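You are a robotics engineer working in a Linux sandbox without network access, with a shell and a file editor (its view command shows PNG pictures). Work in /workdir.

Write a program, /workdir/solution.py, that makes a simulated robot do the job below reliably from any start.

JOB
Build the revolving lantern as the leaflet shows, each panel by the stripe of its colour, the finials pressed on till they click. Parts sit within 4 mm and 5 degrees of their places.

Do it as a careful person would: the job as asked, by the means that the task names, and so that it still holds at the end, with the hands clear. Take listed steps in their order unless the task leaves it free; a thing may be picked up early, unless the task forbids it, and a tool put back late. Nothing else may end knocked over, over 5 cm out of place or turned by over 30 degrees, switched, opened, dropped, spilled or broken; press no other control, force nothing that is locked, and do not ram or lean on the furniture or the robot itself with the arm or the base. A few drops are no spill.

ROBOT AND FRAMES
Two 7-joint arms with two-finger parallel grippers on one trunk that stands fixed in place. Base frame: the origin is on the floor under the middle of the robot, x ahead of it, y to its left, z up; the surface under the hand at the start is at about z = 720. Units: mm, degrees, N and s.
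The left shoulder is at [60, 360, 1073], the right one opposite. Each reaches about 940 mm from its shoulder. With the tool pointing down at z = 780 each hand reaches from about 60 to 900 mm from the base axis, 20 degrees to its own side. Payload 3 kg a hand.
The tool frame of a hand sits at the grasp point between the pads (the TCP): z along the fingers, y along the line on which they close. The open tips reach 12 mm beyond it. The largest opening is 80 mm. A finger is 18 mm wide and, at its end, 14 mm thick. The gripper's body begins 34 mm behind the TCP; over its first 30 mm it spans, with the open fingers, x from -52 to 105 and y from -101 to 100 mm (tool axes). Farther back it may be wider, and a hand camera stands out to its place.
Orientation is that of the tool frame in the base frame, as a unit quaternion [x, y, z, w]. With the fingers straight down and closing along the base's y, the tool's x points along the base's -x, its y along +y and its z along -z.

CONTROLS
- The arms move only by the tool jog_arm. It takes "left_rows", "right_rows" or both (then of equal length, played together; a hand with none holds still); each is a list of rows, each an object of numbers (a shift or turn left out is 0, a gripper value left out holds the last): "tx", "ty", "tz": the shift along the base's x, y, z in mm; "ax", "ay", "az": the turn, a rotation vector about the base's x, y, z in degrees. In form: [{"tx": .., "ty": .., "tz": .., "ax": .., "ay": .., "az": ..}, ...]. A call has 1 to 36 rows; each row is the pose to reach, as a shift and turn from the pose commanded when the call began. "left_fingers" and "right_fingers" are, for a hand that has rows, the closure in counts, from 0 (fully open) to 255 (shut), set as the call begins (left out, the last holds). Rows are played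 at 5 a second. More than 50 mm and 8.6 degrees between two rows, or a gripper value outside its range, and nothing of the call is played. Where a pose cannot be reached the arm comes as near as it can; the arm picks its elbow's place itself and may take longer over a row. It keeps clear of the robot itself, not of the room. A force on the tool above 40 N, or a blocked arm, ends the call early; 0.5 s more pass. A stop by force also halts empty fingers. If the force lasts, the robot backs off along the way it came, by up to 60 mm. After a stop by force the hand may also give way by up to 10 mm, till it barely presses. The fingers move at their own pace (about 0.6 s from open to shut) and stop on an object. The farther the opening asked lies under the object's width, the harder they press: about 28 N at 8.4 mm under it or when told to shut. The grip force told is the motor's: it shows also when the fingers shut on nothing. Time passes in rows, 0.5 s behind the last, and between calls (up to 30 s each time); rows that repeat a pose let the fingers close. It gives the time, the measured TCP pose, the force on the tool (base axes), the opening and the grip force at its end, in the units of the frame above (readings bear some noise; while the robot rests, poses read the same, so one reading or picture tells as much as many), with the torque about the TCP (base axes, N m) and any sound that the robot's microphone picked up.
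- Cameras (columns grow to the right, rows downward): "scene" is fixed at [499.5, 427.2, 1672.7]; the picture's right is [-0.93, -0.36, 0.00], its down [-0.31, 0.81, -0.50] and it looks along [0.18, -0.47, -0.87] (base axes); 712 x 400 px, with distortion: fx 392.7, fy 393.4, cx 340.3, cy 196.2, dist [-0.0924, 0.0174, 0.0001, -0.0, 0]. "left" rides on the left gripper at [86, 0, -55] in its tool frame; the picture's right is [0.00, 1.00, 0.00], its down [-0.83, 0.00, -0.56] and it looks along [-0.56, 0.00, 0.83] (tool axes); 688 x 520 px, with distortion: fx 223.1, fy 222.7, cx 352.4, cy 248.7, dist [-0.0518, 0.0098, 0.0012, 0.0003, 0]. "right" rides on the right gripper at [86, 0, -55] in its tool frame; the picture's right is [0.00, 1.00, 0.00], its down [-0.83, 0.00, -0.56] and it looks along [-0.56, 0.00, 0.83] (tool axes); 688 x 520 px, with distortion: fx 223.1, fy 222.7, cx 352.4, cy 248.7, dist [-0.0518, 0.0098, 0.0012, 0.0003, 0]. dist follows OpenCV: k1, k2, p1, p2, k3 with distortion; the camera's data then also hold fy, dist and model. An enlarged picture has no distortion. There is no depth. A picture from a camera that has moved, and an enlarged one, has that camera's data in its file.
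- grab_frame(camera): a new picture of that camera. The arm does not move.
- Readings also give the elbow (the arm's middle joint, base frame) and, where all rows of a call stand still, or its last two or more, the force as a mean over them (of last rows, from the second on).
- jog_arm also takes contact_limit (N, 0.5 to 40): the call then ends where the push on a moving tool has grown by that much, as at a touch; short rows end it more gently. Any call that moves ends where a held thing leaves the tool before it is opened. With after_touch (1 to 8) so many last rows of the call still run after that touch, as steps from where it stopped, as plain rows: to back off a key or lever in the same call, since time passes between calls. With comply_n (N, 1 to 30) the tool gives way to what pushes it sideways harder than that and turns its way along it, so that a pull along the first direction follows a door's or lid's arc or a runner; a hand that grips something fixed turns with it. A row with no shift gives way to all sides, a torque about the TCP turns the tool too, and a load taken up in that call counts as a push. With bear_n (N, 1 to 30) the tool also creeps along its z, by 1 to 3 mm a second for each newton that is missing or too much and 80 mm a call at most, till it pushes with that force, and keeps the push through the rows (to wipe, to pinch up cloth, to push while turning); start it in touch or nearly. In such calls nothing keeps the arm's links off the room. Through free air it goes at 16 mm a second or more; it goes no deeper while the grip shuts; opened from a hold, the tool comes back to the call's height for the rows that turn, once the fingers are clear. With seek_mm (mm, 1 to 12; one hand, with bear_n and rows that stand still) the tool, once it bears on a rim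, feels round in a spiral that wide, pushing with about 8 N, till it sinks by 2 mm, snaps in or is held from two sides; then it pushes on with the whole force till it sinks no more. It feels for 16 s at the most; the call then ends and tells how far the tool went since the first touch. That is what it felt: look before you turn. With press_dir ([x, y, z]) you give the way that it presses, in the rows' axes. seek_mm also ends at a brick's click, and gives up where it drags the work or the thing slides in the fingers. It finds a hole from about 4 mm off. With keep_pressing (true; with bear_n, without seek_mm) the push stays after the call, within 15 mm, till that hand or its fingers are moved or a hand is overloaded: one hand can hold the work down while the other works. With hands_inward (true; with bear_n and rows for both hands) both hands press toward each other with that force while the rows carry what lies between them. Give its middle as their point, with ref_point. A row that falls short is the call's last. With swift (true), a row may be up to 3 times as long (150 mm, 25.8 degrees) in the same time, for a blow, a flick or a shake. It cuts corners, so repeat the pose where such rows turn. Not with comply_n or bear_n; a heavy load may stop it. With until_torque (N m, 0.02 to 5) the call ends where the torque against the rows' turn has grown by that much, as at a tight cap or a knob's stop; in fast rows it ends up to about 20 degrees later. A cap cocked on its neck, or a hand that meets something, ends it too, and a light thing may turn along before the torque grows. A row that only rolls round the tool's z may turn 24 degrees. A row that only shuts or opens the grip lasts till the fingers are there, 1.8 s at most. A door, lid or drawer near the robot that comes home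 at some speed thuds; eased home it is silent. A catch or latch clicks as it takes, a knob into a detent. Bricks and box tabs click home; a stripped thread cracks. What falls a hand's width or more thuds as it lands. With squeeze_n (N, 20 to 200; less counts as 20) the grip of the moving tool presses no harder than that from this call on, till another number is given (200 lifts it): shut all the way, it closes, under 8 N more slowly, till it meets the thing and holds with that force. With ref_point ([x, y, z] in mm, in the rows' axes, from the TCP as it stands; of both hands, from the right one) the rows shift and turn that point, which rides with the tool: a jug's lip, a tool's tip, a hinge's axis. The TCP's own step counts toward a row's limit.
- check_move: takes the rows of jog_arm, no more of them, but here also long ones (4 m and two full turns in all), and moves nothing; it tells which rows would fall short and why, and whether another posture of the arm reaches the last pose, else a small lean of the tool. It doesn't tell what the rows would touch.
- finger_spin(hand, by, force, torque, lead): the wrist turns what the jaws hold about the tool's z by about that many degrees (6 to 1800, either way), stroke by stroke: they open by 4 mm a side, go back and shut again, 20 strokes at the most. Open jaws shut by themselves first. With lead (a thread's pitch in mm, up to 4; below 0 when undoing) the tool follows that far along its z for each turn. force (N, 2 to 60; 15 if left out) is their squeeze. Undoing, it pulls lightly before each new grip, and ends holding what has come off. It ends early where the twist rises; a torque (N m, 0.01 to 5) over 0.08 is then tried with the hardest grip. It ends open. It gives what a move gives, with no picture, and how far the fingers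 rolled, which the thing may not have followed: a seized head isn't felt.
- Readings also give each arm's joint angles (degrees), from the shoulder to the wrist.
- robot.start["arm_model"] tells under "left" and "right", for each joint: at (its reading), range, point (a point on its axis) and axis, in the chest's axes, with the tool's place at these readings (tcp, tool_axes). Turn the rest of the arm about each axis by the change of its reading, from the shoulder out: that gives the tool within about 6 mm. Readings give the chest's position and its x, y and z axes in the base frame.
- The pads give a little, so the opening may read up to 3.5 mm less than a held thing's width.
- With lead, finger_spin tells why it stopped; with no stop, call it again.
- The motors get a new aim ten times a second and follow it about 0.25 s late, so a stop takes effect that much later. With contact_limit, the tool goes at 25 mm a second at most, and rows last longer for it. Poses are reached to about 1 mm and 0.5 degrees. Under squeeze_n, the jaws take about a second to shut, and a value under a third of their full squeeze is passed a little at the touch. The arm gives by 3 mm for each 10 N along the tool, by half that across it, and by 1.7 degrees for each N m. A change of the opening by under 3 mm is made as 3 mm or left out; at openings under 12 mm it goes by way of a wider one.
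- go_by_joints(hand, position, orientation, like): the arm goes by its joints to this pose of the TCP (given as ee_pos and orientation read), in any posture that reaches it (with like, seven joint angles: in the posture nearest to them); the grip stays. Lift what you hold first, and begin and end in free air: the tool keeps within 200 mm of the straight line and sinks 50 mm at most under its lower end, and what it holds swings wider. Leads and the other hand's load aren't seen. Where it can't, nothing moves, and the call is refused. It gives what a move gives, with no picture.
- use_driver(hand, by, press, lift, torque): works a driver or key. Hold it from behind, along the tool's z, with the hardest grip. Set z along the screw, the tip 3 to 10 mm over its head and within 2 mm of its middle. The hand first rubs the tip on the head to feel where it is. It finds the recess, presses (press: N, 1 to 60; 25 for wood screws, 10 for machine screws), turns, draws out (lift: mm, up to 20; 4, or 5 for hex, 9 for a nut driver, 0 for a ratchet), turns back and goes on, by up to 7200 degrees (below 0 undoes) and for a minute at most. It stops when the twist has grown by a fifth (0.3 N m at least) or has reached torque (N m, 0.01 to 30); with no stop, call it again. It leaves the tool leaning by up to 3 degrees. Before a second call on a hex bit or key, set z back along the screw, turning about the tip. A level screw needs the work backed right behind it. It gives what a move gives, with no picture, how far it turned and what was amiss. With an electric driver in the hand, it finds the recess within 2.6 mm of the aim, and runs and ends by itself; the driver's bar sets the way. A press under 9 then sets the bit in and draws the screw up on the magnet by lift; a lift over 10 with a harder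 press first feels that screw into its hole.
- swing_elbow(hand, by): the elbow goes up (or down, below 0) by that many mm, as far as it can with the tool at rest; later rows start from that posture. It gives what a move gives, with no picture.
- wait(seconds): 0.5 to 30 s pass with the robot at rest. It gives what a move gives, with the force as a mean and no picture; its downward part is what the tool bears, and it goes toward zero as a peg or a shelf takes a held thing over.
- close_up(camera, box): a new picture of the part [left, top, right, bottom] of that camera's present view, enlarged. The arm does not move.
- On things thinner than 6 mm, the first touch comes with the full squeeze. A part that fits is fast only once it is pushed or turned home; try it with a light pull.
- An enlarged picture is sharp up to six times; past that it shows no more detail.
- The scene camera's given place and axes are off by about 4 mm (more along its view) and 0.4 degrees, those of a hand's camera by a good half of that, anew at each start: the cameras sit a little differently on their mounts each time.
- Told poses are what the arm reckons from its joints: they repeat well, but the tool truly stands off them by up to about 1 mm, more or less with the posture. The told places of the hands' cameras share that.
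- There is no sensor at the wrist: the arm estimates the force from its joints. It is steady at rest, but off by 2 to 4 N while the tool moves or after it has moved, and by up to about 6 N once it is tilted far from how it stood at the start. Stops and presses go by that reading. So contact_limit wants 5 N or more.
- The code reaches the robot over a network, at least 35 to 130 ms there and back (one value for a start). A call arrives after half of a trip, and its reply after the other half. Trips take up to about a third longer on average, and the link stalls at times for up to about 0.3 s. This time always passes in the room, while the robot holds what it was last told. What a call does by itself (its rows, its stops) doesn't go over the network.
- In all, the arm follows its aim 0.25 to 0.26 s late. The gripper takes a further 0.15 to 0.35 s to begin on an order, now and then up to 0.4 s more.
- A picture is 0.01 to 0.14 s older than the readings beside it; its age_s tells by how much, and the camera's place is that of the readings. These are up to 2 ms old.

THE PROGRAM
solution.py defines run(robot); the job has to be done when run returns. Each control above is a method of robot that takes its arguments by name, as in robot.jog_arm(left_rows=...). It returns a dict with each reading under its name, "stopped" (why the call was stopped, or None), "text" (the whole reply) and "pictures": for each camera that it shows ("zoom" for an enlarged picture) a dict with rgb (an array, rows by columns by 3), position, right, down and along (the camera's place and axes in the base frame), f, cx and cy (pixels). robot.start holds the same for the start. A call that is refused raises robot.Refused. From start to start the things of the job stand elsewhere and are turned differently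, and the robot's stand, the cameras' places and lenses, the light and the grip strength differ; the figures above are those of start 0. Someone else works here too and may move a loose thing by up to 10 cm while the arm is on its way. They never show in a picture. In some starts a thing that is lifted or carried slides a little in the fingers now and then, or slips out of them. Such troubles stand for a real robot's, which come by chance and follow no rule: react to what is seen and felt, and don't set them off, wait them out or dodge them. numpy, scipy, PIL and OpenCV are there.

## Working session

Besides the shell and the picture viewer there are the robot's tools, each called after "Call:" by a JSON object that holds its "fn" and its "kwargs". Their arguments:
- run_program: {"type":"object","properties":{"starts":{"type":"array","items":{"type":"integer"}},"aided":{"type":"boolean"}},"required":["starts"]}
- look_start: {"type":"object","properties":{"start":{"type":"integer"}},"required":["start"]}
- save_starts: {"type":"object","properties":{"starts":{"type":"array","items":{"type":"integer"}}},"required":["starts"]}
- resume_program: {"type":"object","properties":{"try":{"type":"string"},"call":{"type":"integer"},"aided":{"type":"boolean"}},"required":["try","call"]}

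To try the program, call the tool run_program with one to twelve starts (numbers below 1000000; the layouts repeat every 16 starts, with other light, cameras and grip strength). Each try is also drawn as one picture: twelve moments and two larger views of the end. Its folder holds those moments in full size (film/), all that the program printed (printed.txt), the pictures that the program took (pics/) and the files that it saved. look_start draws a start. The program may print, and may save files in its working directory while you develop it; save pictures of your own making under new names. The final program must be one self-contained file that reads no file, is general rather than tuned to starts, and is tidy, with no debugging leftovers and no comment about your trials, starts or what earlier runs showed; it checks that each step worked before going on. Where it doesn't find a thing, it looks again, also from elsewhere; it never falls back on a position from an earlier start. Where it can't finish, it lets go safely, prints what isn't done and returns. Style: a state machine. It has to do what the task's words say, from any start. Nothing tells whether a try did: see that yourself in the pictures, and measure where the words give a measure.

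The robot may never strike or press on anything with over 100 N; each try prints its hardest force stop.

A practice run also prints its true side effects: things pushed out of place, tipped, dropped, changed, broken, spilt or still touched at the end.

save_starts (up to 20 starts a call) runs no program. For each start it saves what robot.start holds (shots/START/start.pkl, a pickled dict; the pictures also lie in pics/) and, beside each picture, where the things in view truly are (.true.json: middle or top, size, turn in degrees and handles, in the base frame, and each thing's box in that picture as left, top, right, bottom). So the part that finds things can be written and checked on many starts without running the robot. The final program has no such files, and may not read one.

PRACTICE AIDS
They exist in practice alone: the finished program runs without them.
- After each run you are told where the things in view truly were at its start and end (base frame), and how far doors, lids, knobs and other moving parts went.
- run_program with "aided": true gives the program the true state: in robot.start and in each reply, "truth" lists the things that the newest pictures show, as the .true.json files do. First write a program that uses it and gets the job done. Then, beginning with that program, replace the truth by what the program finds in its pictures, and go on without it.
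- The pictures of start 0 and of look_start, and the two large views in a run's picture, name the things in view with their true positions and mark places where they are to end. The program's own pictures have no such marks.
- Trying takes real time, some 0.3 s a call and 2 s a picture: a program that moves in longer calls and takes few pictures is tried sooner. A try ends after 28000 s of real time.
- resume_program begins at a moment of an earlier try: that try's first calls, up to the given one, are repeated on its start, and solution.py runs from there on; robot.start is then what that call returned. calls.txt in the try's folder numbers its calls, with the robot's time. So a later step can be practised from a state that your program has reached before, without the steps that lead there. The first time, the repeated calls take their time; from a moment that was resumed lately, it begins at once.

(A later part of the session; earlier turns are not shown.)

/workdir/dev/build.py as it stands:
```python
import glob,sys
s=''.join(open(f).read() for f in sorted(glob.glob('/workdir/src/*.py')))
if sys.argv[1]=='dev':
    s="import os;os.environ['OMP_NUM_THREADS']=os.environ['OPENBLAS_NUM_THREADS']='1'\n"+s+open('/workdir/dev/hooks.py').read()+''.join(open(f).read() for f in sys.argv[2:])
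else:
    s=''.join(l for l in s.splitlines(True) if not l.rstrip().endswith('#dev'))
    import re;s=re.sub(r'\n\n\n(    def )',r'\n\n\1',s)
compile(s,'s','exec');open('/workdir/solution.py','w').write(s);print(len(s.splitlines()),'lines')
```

Call:
{"fn": "run_program", "kwargs": {"starts": [100,101,102,103,104,105,106,107]}}

```text
start 100: the program ran to its end; ended at 117 s after 71 calls; force stops 0; side effects: none; picture: runs/027_start100/film.png
truly, at the start (base frame, mm): lantern post middle [615.0, 170.0, 811.0], turned -90.0 degrees; red lantern panel middle [782.0, -405.0, 791.0], turned -90.0 degrees; lantern post middle [615.0, 120.0, 811.0], turned -90.0 degrees; yellow lantern panel middle [717.0, -405.0, 791.0], turned -90.0 degrees; lantern post middle [615.0, 70.0, 811.0], turned -90.0 degrees; red lantern panel middle [717.0, -542.0, 791.0], turned -90.0 degrees; lantern post middle [615.0, 20.0, 811.0], turned -90.0 degrees; yellow lantern panel middle [782.0, -542.0, 791.0], turned -90.0 degrees; battery tea light middle [832.0, -421.0, 749.0], turned 36.0 degrees; battery tea light middle [696.0, -626.0, 737.0], turned 173.0 degrees; lantern spindle middle [615.0, 220.0, 791.0], turned -90.0 degrees; carp carousel middle [627.0, -342.0, 766.0], turned -83.0 degrees; lantern crown middle [760.0, 90.0, 744.0], turned -90.0 degrees; gilt finial middle [610.0, -90.0, 744.0], turned -90.0 degrees; gilt finial middle [610.0, -150.0, 744.0], turned -90.0 degrees; gilt finial middle [640.0, -192.0, 741.0], turned 117.0 degrees
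truly, at the end (base frame, mm): lantern post middle [615.0, 170.0, 811.0], turned -90.0 degrees; red lantern panel middle [782.0, -405.0, 791.0], turned -90.0 degrees; lantern post middle [615.0, 120.0, 811.0], turned -90.0 degrees; yellow lantern panel middle [711.0, -408.0, 791.0], turned -90.0 degrees; lantern post middle [615.0, 70.0, 811.0], turned -90.0 degrees; red lantern panel middle [717.0, -542.0, 791.0], turned -90.0 degrees; lantern post middle [615.0, 20.0, 811.0], turned -90.0 degrees; yellow lantern panel middle [782.0, -542.0, 791.0], turned -90.0 degrees; battery tea light middle [832.0, -421.0, 749.0], turned 36.0 degrees; battery tea light middle [696.0, -626.0, 737.0], turned 173.0 degrees; lantern spindle middle [615.0, 220.0, 791.0], turned -90.0 degrees; carp carousel middle [627.0, -342.0, 766.0], turned -83.0 degrees; lantern crown middle [760.0, 90.0, 744.0], turned -90.0 degrees; gilt finial middle [610.0, -90.0, 744.0], turned -90.0 degrees; gilt finial middle [610.0, -150.0, 744.0], turned -90.0 degrees; gilt finial middle [640.0, -192.0, 741.0], turned 117.0 degrees
Trouble: DROP 1 at [ -42. -225.  135.].
RECOVERED
The lantern is built.

start 101: the program ran to its end; ended at 97 s after 63 calls; force stops 0; side effects: none; picture: runs/027_start101/film.png
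truly, at the start (base frame, mm): lantern post middle [665.0, 170.0, 811.0], turned -90.0 degrees; red lantern panel middle [832.0, -405.0, 791.0], turned -90.0 degrees; lantern post middle [665.0, 120.0, 811.0], turned -90.0 degrees; yellow lantern panel middle [767.0, -405.0, 791.0], turned -90.0 degrees; lantern post middle [665.0, 70.0, 811.0], turned -90.0 degrees; red lantern panel middle [767.0, -542.0, 791.0], turned -90.0 degrees; lantern post middle [665.0, 20.0, 811.0], turned -90.0 degrees; yellow lantern panel middle [832.0, -542.0, 791.0], turned -90.0 degrees; battery tea light middle [588.0, -459.0, 737.0], turned 42.0 degrees; battery tea light middle [899.0, -432.0, 749.0], turned 109.0 degrees; lantern spindle middle [665.0, 220.0, 791.0], turned -90.0 degrees; carp carousel middle [700.0, -565.0, 766.0], turned 77.0 degrees; lantern crown middle [810.0, 90.0, 744.0], turned -90.0 degrees; gilt finial middle [673.0, -137.0, 741.0], turned -117.0 degrees; gilt finial middle [686.0, -196.0, 741.0], turned -146.0 degrees; gilt finial middle [699.0, -226.0, 741.0], turned 102.0 degrees
truly, at the end (base frame, mm): lantern post middle [665.0, 170.0, 811.0], turned -90.0 degrees; red lantern panel middle [834.0, -405.0, 791.0], turned -90.0 degrees; lantern post middle [665.0, 120.0, 811.0], turned -90.0 degrees; yellow lantern panel middle [802.0, -353.0, 785.0], turned -83.0 degrees; lantern post middle [665.0, 70.0, 811.0], turned -90.0 degrees; red lantern panel middle [767.0, -542.0, 791.0], turned -90.0 degrees; lantern post middle [665.0, 20.0, 811.0], turned -90.0 degrees; yellow lantern panel middle [832.0, -542.0, 791.0], turned -90.0 degrees; battery tea light middle [588.0, -459.0, 737.0], turned 42.0 degrees; battery tea light middle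 [899.0, -432.0, 749.0], turned 109.0 degrees; lantern spindle middle [665.0, 220.0, 791.0], turned -90.0 degrees; carp carousel middle [700.0, -565.0, 766.0], turned 77.0 degrees; lantern crown middle [810.0, 90.0, 744.0], turned -90.0 degrees; gilt finial middle [673.0, -137.0, 741.0], turned -117.0 degrees; gilt finial middle [686.0, -196.0, 741.0], turned -146.0 degrees; gilt finial middle [699.0, -226.0, 741.0], turned 102.0 degrees
Trouble: DROP 1 at [ -27. -186.  203.].
Not in place: yellow panel.

start 102: the program ran to its end; ended at 95 s after 60 calls; force stops 0; side effects: none; picture: runs/027_start102/film.png
truly, at the start (base frame, mm): lantern post middle [665.0, 220.0, 811.0], turned -90.0 degrees; red lantern panel middle [832.0, -355.0, 791.0], turned -90.0 degrees; lantern post middle [665.0, 170.0, 811.0], turned -90.0 degrees; yellow lantern panel middle [767.0, -355.0, 791.0], turned -90.0 degrees; lantern post middle [665.0, 120.0, 811.0], turned -90.0 degrees; red lantern panel middle [767.0, -492.0, 791.0], turned -90.0 degrees; lantern post middle [665.0, 70.0, 811.0], turned -90.0 degrees; yellow lantern panel middle [832.0, -492.0, 791.0], turned -90.0 degrees; battery tea light middle [649.0, -518.0, 749.0], turned 78.0 degrees; battery tea light middle [596.0, -171.0, 743.0], turned 168.0 degrees; lantern spindle middle [665.0, 270.0, 791.0], turned -90.0 degrees; carp carousel middle [898.0, -436.0, 766.0], turned -44.0 degrees; lantern crown middle [810.0, 140.0, 744.0], turned -90.0 degrees; gilt finial middle [660.0, -40.0, 744.0], turned -90.0 degrees; gilt finial middle [705.0, -124.0, 741.0], turned 121.0 degrees; gilt finial middle [660.0, -160.0, 744.0], turned -90.0 degrees
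truly, at the end (base frame, mm): lantern post middle [665.0, 220.0, 811.0], turned -90.0 degrees; red lantern panel middle [832.0, -355.0, 791.0], turned -90.0 degrees; lantern post middle [665.0, 170.0, 811.0], turned -90.0 degrees; yellow lantern panel middle [796.0, -195.0, 761.0], turned -176.0 degrees; lantern post middle [665.0, 120.0, 811.0], turned -90.0 degrees; red lantern panel middle [767.0, -492.0, 791.0], turned -90.0 degrees; lantern post middle [665.0, 70.0, 811.0], turned -90.0 degrees; yellow lantern panel middle [832.0, -492.0, 791.0], turned -90.0 degrees; battery tea light middle [649.0, -518.0, 749.0], turned 78.0 degrees; battery tea light middle [596.0, -171.0, 743.0], turned 168.0 degrees; lantern spindle middle [665.0, 270.0, 791.0], turned -90.0 degrees; carp carousel middle [898.0, -436.0, 766.0], turned -44.0 degrees; lantern crown middle [810.0, 140.0, 744.0], turned -90.0 degrees; gilt finial middle [660.0, -40.0, 744.0], turned -90.0 degrees; gilt finial middle [705.0, -124.0, 741.0], turned 121.0 degrees; gilt finial middle [660.0, -160.0, 744.0], turned -90.0 degrees
Trouble: DROP 1 at [ -1. -98. 219.].
Not in place: yellow panel.

start 103: the program ran to its end; ended at 93 s after 59 calls; force stops 0; side effects: none; picture: runs/027_start103/film.png
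truly, at the start (base frame, mm): lantern post middle [615.0, 270.0, 811.0], turned -90.0 degrees; red lantern panel middle [782.0, -305.0, 791.0], turned -90.0 degrees; lantern post middle [615.0, 220.0, 811.0], turned -90.0 degrees; yellow lantern panel middle [717.0, -305.0, 791.0], turned -90.0 degrees; lantern post middle [615.0, 170.0, 811.0], turned -90.0 degrees; red lantern panel middle [717.0, -442.0, 791.0], turned -90.0 degrees; lantern post middle [615.0, 120.0, 811.0], turned -90.0 degrees; yellow lantern panel middle [782.0, -442.0, 791.0], turned -90.0 degrees; battery tea light middle [571.0, 66.0, 749.0], turned -75.0 degrees; battery tea light middle [835.0, -358.0, 749.0], turned 132.0 degrees; lantern spindle middle [615.0, 320.0, 791.0], turned -90.0 degrees; carp carousel middle [566.0, -509.0, 761.0], turned -76.0 degrees; lantern crown middle [760.0, 190.0, 744.0], turned -90.0 degrees; gilt finial middle [639.0, 13.0, 741.0], turned 105.0 degrees; gilt finial middle [635.0, -54.0, 741.0], turned 59.0 degrees; gilt finial middle [610.0, -110.0, 744.0], turned -90.0 degrees
truly, at the end (base frame, mm): lantern post middle [615.0, 270.0, 811.0], turned -90.0 degrees; red lantern panel middle [784.0, -305.0, 791.0], turned -90.0 degrees; lantern post middle [615.0, 220.0, 811.0], turned -90.0 degrees; yellow lantern panel middle [760.0, -292.0, 785.0], turned -90.0 degrees; lantern post middle [615.0, 170.0, 811.0], turned -90.0 degrees; red lantern panel middle [717.0, -442.0, 791.0], turned -90.0 degrees; lantern post middle [615.0, 120.0, 811.0], turned -90.0 degrees; yellow lantern panel middle [782.0, -442.0, 791.0], turned -90.0 degrees; battery tea light middle [571.0, 66.0, 749.0], turned -75.0 degrees; battery tea light middle [835.0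, -358.0, 749.0], turned 132.0 degrees; lantern spindle middle [615.0, 320.0, 791.0], turned -90.0 degrees; carp carousel middle [566.0, -509.0, 761.0], turned -76.0 degrees; lantern crown middle [760.0, 190.0, 744.0], turned -90.0 degrees; gilt finial middle [639.0, 13.0, 741.0], turned 105.0 degrees; gilt finial middle [635.0, -54.0, 741.0], turned 59.0 degrees; gilt finial middle [610.0, -110.0, 744.0], turned -90.0 degrees
Trouble: DROP 1 at [ -32. -211.  107.].
Not in place: yellow panel.

start 104: the program ran to its end; ended at 95 s after 60 calls; force stops 0; side effects: none; picture: runs/027_start104/film.png
truly, at the start (base frame, mm): lantern post middle [665.0, 320.0, 811.0], turned -90.0 degrees; red lantern panel middle [832.0, -255.0, 791.0], turned -90.0 degrees; lantern post middle [665.0, 270.0, 811.0], turned -90.0 degrees; yellow lantern panel middle [767.0, -255.0, 791.0], turned -90.0 degrees; lantern post middle [665.0, 220.0, 811.0], turned -90.0 degrees; red lantern panel middle [767.0, -392.0, 791.0], turned -90.0 degrees; lantern post middle [665.0, 170.0, 811.0], turned -90.0 degrees; yellow lantern panel middle [832.0, -392.0, 791.0], turned -90.0 degrees; battery tea light middle [893.0, -170.0, 749.0], turned 147.0 degrees; battery tea light middle [592.0, -330.0, 737.0], turned -40.0 degrees; lantern spindle middle [665.0, 370.0, 791.0], turned -90.0 degrees; carp carousel middle [692.0, -198.0, 766.0], turned 61.0 degrees; lantern crown middle [810.0, 240.0, 744.0], turned -90.0 degrees; gilt finial middle [687.0, 43.0, 741.0], turned 126.0 degrees; gilt finial middle [660.0, -18.0, 741.0], turned 165.0 degrees; gilt finial middle [660.0, -60.0, 744.0], turned -90.0 degrees
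truly, at the end (base frame, mm): lantern post middle [665.0, 320.0, 811.0], turned -90.0 degrees; red lantern panel middle [834.0, -255.0, 791.0], turned -90.0 degrees; lantern post middle [665.0, 270.0, 811.0], turned -90.0 degrees; yellow lantern panel middle [818.0, -223.0, 789.0], turned -94.0 degrees; lantern post middle [665.0, 220.0, 811.0], turned -90.0 degrees; red lantern panel middle [767.0, -392.0, 791.0], turned -90.0 degrees; lantern post middle [665.0, 170.0, 811.0], turned -90.0 degrees; yellow lantern panel middle [832.0, -392.0, 791.0], turned -90.0 degrees; battery tea light middle [893.0, -170.0, 749.0], turned 147.0 degrees; battery tea light middle [592.0, -330.0, 737.0], turned -40.0 degrees; lantern spindle middle [665.0, 370.0, 791.0], turned -90.0 degrees; carp carousel middle [692.0, -198.0, 766.0], turned 61.0 degrees; lantern crown middle [810.0, 240.0, 744.0], turned -90.0 degrees; gilt finial middle [687.0, 43.0, 741.0], turned 126.0 degrees; gilt finial middle [660.0, -18.0, 741.0], turned 165.0 degrees; gilt finial middle [660.0, -60.0, 744.0], turned -90.0 degrees
Trouble: DROP 1 at [ -18. -187.  140.].
Not in place: yellow panel.

start 105: the program ran to its end; ended at 98 s after 60 calls; force stops 0; side effects: none; picture: runs/027_start105/film.png
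truly, at the start (base frame, mm): lantern post middle [665.0, 220.0, 811.0], turned -90.0 degrees; red lantern panel middle [832.0, -355.0, 791.0], turned -90.0 degrees; lantern post middle [665.0, 170.0, 811.0], turned -90.0 degrees; yellow lantern panel middle [767.0, -355.0, 791.0], turned -90.0 degrees; lantern post middle [665.0, 120.0, 811.0], turned -90.0 degrees; red lantern panel middle [767.0, -492.0, 791.0], turned -90.0 degrees; lantern post middle [665.0, 70.0, 811.0], turned -90.0 degrees; yellow lantern panel middle [832.0, -492.0, 791.0], turned -90.0 degrees; battery tea light middle [898.0, -261.0, 749.0], turned 175.0 degrees; battery tea light middle [588.0, -349.0, 737.0], turned 75.0 degrees; lantern spindle middle [665.0, 270.0, 791.0], turned -90.0 degrees; carp carousel middle [905.0, -477.0, 766.0], turned 30.0 degrees; lantern crown middle [810.0, 140.0, 744.0], turned -90.0 degrees; gilt finial middle [660.0, -40.0, 744.0], turned -90.0 degrees; gilt finial middle [660.0, -100.0, 744.0], turned -90.0 degrees; gilt finial middle [701.0, -129.0, 741.0], turned 115.0 degrees
truly, at the end (base frame, mm): lantern post middle [665.0, 220.0, 811.0], turned -90.0 degrees; red lantern panel middle [832.0, -355.0, 791.0], turned -90.0 degrees; lantern post middle [665.0, 170.0, 811.0], turned -90.0 degrees; yellow lantern panel middle [785.0, -181.0, 761.0], turned -15.0 degrees; lantern post middle [665.0, 120.0, 811.0], turned -90.0 degrees; red lantern panel middle [767.0, -492.0, 791.0], turned -90.0 degrees; lantern post middle [665.0, 70.0, 811.0], turned -90.0 degrees; yellow lantern panel middle [832.0, -492.0, 791.0], turned -90.0 degrees; battery tea light middle [898.0, -261.0, 749.0], turned 175.0 degrees; battery tea light middle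 [588.0, -349.0, 737.0], turned 75.0 degrees; lantern spindle middle [665.0, 270.0, 791.0], turned -90.0 degrees; carp carousel middle [905.0, -477.0, 766.0], turned 30.0 degrees; lantern crown middle [810.0, 140.0, 744.0], turned -90.0 degrees; gilt finial middle [660.0, -40.0, 744.0], turned -90.0 degrees; gilt finial middle [660.0, -100.0, 744.0], turned -90.0 degrees; gilt finial middle [701.0, -129.0, 741.0], turned 115.0 degrees
Trouble: DROP 1 at [ -0.  10. 227.].
Not in place: yellow panel.

start 106: the program ran to its end; ended at 112 s after 69 calls; force stops 0; side effects: none; picture: runs/027_start106/film.png
truly, at the start (base frame, mm): lantern post middle [615.0, 170.0, 811.0], turned -90.0 degrees; red lantern panel middle [782.0, -405.0, 791.0], turned -90.0 degrees; lantern post middle [615.0, 120.0, 811.0], turned -90.0 degrees; yellow lantern panel middle [717.0, -405.0, 791.0], turned -90.0 degrees; lantern post middle [615.0, 70.0, 811.0], turned -90.0 degrees; red lantern panel middle [717.0, -542.0, 791.0], turned -90.0 degrees; lantern post middle [615.0, 20.0, 811.0], turned -90.0 degrees; yellow lantern panel middle [782.0, -542.0, 791.0], turned -90.0 degrees; battery tea light middle [547.0, -294.0, 743.0], turned 32.0 degrees; battery tea light middle [547.0, -460.0, 743.0], turned 32.0 degrees; lantern spindle middle [615.0, 220.0, 791.0], turned -90.0 degrees; carp carousel middle [585.0, -540.0, 766.0], turned -141.0 degrees; lantern crown middle [760.0, 90.0, 744.0], turned -90.0 degrees; gilt finial middle [626.0, -98.0, 741.0], turned 173.0 degrees; gilt finial middle [612.0, -168.0, 741.0], turned -135.0 degrees; gilt finial middle [618.0, -214.0, 741.0], turned 146.0 degrees
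truly, at the end (base frame, mm): lantern post middle [615.0, 170.0, 811.0], turned -90.0 degrees; red lantern panel middle [784.0, -416.0, 791.0], turned -90.0 degrees; lantern post middle [615.0, 120.0, 811.0], turned -90.0 degrees; yellow lantern panel middle [755.0, -312.0, 733.0], turned -90.0 degrees; lantern post middle [615.0, 70.0, 811.0], turned -90.0 degrees; red lantern panel middle [717.0, -542.0, 791.0], turned -90.0 degrees; lantern post middle [615.0, 20.0, 811.0], turned -90.0 degrees; yellow lantern panel middle [782.0, -542.0, 791.0], turned -90.0 degrees; battery tea light middle [547.0, -294.0, 743.0], turned 32.0 degrees; battery tea light middle [547.0, -460.0, 743.0], turned 32.0 degrees; lantern spindle middle [615.0, 220.0, 791.0], turned -90.0 degrees; carp carousel middle [585.0, -540.0, 766.0], turned -141.0 degrees; lantern crown middle [760.0, 90.0, 744.0], turned -90.0 degrees; gilt finial middle [626.0, -98.0, 741.0], turned 173.0 degrees; gilt finial middle [612.0, -168.0, 741.0], turned -135.0 degrees; gilt finial middle [618.0, -214.0, 741.0], turned 146.0 degrees
Trouble: DROP 1 at [ -18. -167.  192.].
Not in place: yellow panel.

start 107: the program ran to its end; ended at 96 s after 60 calls; force stops 0; side effects: none; picture: runs/027_start107/film.png
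truly, at the start (base frame, mm): lantern post middle [615.0, 270.0, 811.0], turned -90.0 degrees; red lantern panel middle [782.0, -305.0, 791.0], turned -90.0 degrees; lantern post middle [615.0, 220.0, 811.0], turned -90.0 degrees; yellow lantern panel middle [717.0, -305.0, 791.0], turned -90.0 degrees; lantern post middle [615.0, 170.0, 811.0], turned -90.0 degrees; red lantern panel middle [717.0, -442.0, 791.0], turned -90.0 degrees; lantern post middle [615.0, 120.0, 811.0], turned -90.0 degrees; yellow lantern panel middle [782.0, -442.0, 791.0], turned -90.0 degrees; battery tea light middle [546.0, -45.0, 743.0], turned 79.0 degrees; battery tea light middle [697.0, -202.0, 749.0], turned -70.0 degrees; lantern spindle middle [615.0, 320.0, 791.0], turned -90.0 degrees; carp carousel middle [656.0, -532.0, 760.0], turned 51.0 degrees; lantern crown middle [760.0, 190.0, 744.0], turned -90.0 degrees; gilt finial middle [649.0, -3.0, 741.0], turned 162.0 degrees; gilt finial middle [610.0, -50.0, 744.0], turned -90.0 degrees; gilt finial middle [642.0, -64.0, 741.0], turned 87.0 degrees
truly, at the end (base frame, mm): lantern post middle [615.0, 270.0, 811.0], turned -90.0 degrees; red lantern panel middle [782.0, -305.0, 791.0], turned -90.0 degrees; lantern post middle [615.0, 220.0, 811.0], turned -90.0 degrees; yellow lantern panel middle [749.0, -165.0, 761.0], turned -155.0 degrees; lantern post middle [615.0, 170.0, 811.0], turned -90.0 degrees; red lantern panel middle [717.0, -442.0, 791.0], turned -90.0 degrees; lantern post middle [615.0, 120.0, 811.0], turned -90.0 degrees; yellow lantern panel middle [782.0, -442.0, 791.0], turned -90.0 degrees; battery tea light middle [546.0, -45.0, 743.0], turned 79.0 degrees; battery tea light middle [697.0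, -202.0, 749.0], turned -70.0 degrees; lantern spindle middle [615.0, 320.0, 791.0], turned -90.0 degrees; carp carousel middle [656.0, -532.0, 760.0], turned 51.0 degrees; lantern crown middle [760.0, 190.0, 744.0], turned -90.0 degrees; gilt finial middle [649.0, -3.0, 741.0], turned 162.0 degrees; gilt finial middle [610.0, -50.0, 744.0], turned -90.0 degrees; gilt finial middle [642.0, -64.0, 741.0], turned 88.0 degrees
Trouble: DROP 1 at [   2. -111.  207.].
Not in place: yellow panel.
```

```bash
cd /workdir && grep -h "found\|PRINT\|task" runs/027*/log.txt | cut -c1-130; ls runs/027_start101/ runs/027_start101/film; python - <<'E'
import cv2,glob,numpy as np
ims=[]
for s in range(101,108):
    f=sorted(glob.glob(f'/workdir/runs/027_start{s}/ov/*found.jpg'))[0]
    im=cv2.imread(f)[:,:1600];im=cv2.resize(im,(800,300),interpolation=cv2.INTER_AREA);cv2.putText(im,str(s),(5,25),0,.9,(255,0,0),2);ims.append(im)
ims.append(ims[0]*0)
cv2.imwrite('/workdir/a.png',np.vstack([np.hstack(ims[i:i+2]) for i in range(0,8,2)]))
E
```

```text
#29 task yellow panel [ -43.3 -225.3   57.6] tilt 2 right c1.6 to [ 0.2 57.8 28.4] tilt 0 z [ -0.3  -0.  -10. ] [ -0.    0.1 -10. 
#38 PRINT Trouble: DROP 1 at [ -42. -225.  135.].
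#49 found yellow panel [ -41.7 -228.    58.6] tilt 3 q 0.71
#59 task yellow panel [ -41.7 -228.    58.6] tilt 3 right c2.9 to [ 0.2 57.8 28.4] tilt 0 z [ -0.6  -0.  -10. ] [ -0.    0.1 -10. 
#65 PRINT RECOVERED
#71 PRINT The lantern is built.
#31 task yellow panel [ -43.  -225.8   57.9] tilt 2 right c2.1 to [ 0.1 57.4 29.3] tilt 1 z [-0.3 -1.7 -9.8] [ 1.7  0.2 -9.9] t=32
#40 PRINT Trouble: DROP 1 at [ -27. -186.  203.].
#51 found yellow panel [  -6.2 -173.    51.4] tilt 28 q 0.83
#63 PRINT Not in place: yellow panel.
#28 task yellow panel [ -42.9 -223.9   59.7] tilt 1 right c1.8 to [ -0.  -58.3  27.4] tilt 1 z [  0.   1. -10.] [  0.8   0.1 -10. 
#37 PRINT Trouble: DROP 1 at [ -1. -98. 219.].
#47 found yellow panel [-13.6 -63.3  29.8] tilt 90 q 0.71
#60 PRINT Not in place: yellow panel.
#28 task yellow panel [ -43.4 -225.5   59.4] tilt 1 right c2.1 to [ 0.4 57.8 28.5] tilt 1 z [-0.2  1.7 -9.8] [ 1.7  0.1 -9.9] t=31
#37 PRINT Trouble: DROP 1 at [ -32. -211.  107.].
#48 found yellow panel [   0.5 -212.5   53.5] tilt 26 q 0.80
#59 PRINT Not in place: yellow panel.
#28 task yellow panel [ -42.7 -225.6   60.2] tilt 0 right c2.9 to [  0.2 -58.3  27.3] tilt 1 z [ 0.1  1.8 -9.8] [ 1.6  0.1 -9.9] t
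#36 PRINT Trouble: DROP 1 at [ -18. -187.  140.].
#47 found yellow panel [   7.9 -193.8   56.3] tilt 17 q 0.80
#60 PRINT Not in place: yellow panel.
#29 task yellow panel [ -42.9 -225.4   59.2] tilt 2 right c2.6 to [ 0.2 57.7 28.5] tilt 1 z [-0.3 -3.4 -9.4] [ 3.4  0.1 -9.4] t=32
#38 PRINT Trouble: DROP 1 at [ -0.  10. 227.].
#49 found yellow panel [-25.3 -51.   29.8] tilt 90 q 0.75
#60 PRINT Not in place: yellow panel.
#29 task yellow panel [ -43.7 -226.1   58.8] tilt 2 right c1.5 to [ -0.2 -58.1  27.9] tilt 0 z [ -0.3  -0.  -10. ] [  0.   0. -10.
#38 PRINT Trouble: DROP 1 at [ -18. -167.  192.].
#49 found yellow panel [  -5.1 -133.1    1.2] tilt 90 q 0.79
#68 found red panel [  23.8 -237.9   58.8] tilt 5 q 0.80
#69 PRINT Not in place: yellow panel.
#28 task yellow panel [ -43.9 -224.3   56.9] tilt 1 right c1.6 to [ -0.2 -57.8  28.5] tilt 1 z [ -0.2  -0.  -10. ] [  0.1  -0.1 -1
#37 PRINT Trouble: DROP 1 at [   2. -111.  207.].
#47 found yellow panel [-11.3 -84.4  28.8] tilt 101 q 0.76
#60 PRINT Not in place: yellow panel.
runs/027_start101/:
calls.txt
film
film.png
log.txt
ov
pics
printed.txt
replies.pkl
solution.py

runs/027_start101/film:
00_0s.png
01_7s.png
02_18s.png
03_25s.png
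04_30s.png
05_53s.png
06_59s.png
07_71s.png
08_78s.png
09_84s.png
10_96s.png
11_97s.png
```

View /workdir/a.png

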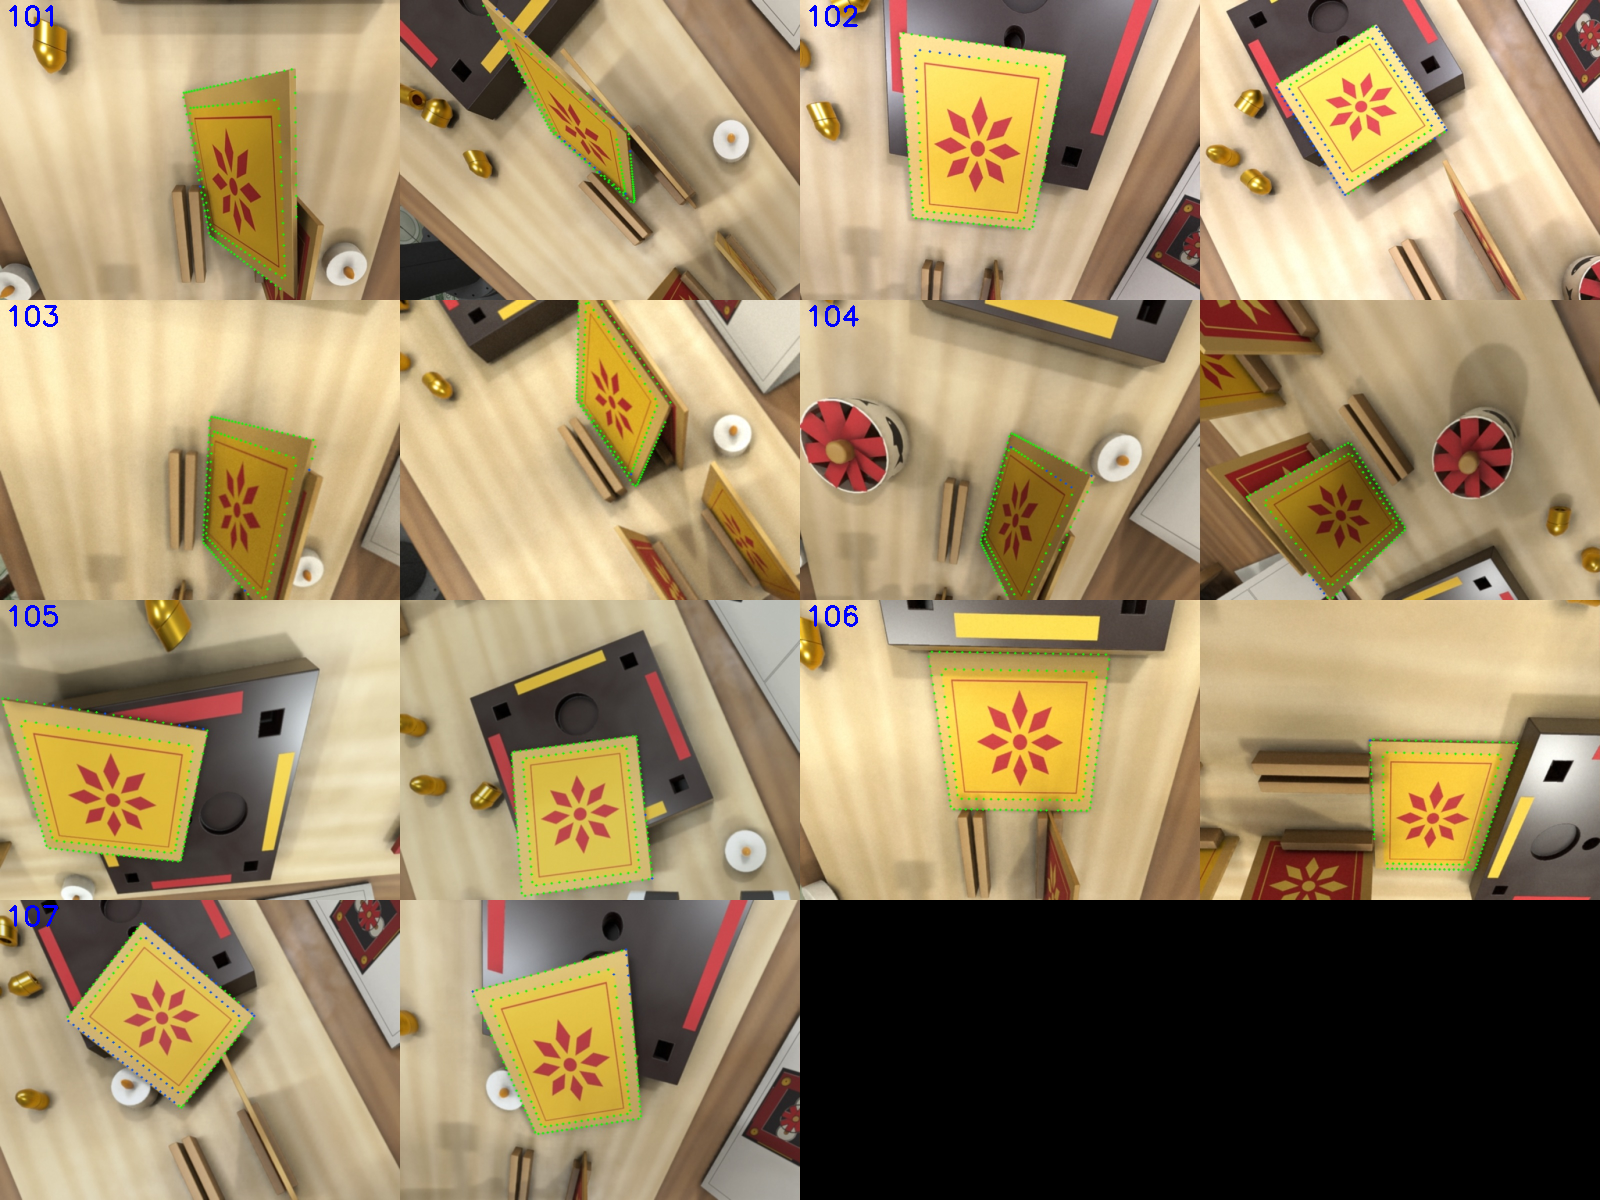

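```bash
cd /workdir && python dev/build.py dev && rm -rf /tmp/src_028 && cp -r src /tmp/src_028 && df -h /workdir | tail -1 && du -sh runs
```

```text
2717 lines
/dev/vda        252G   11G   71G  13% /
6.9G	runs
```

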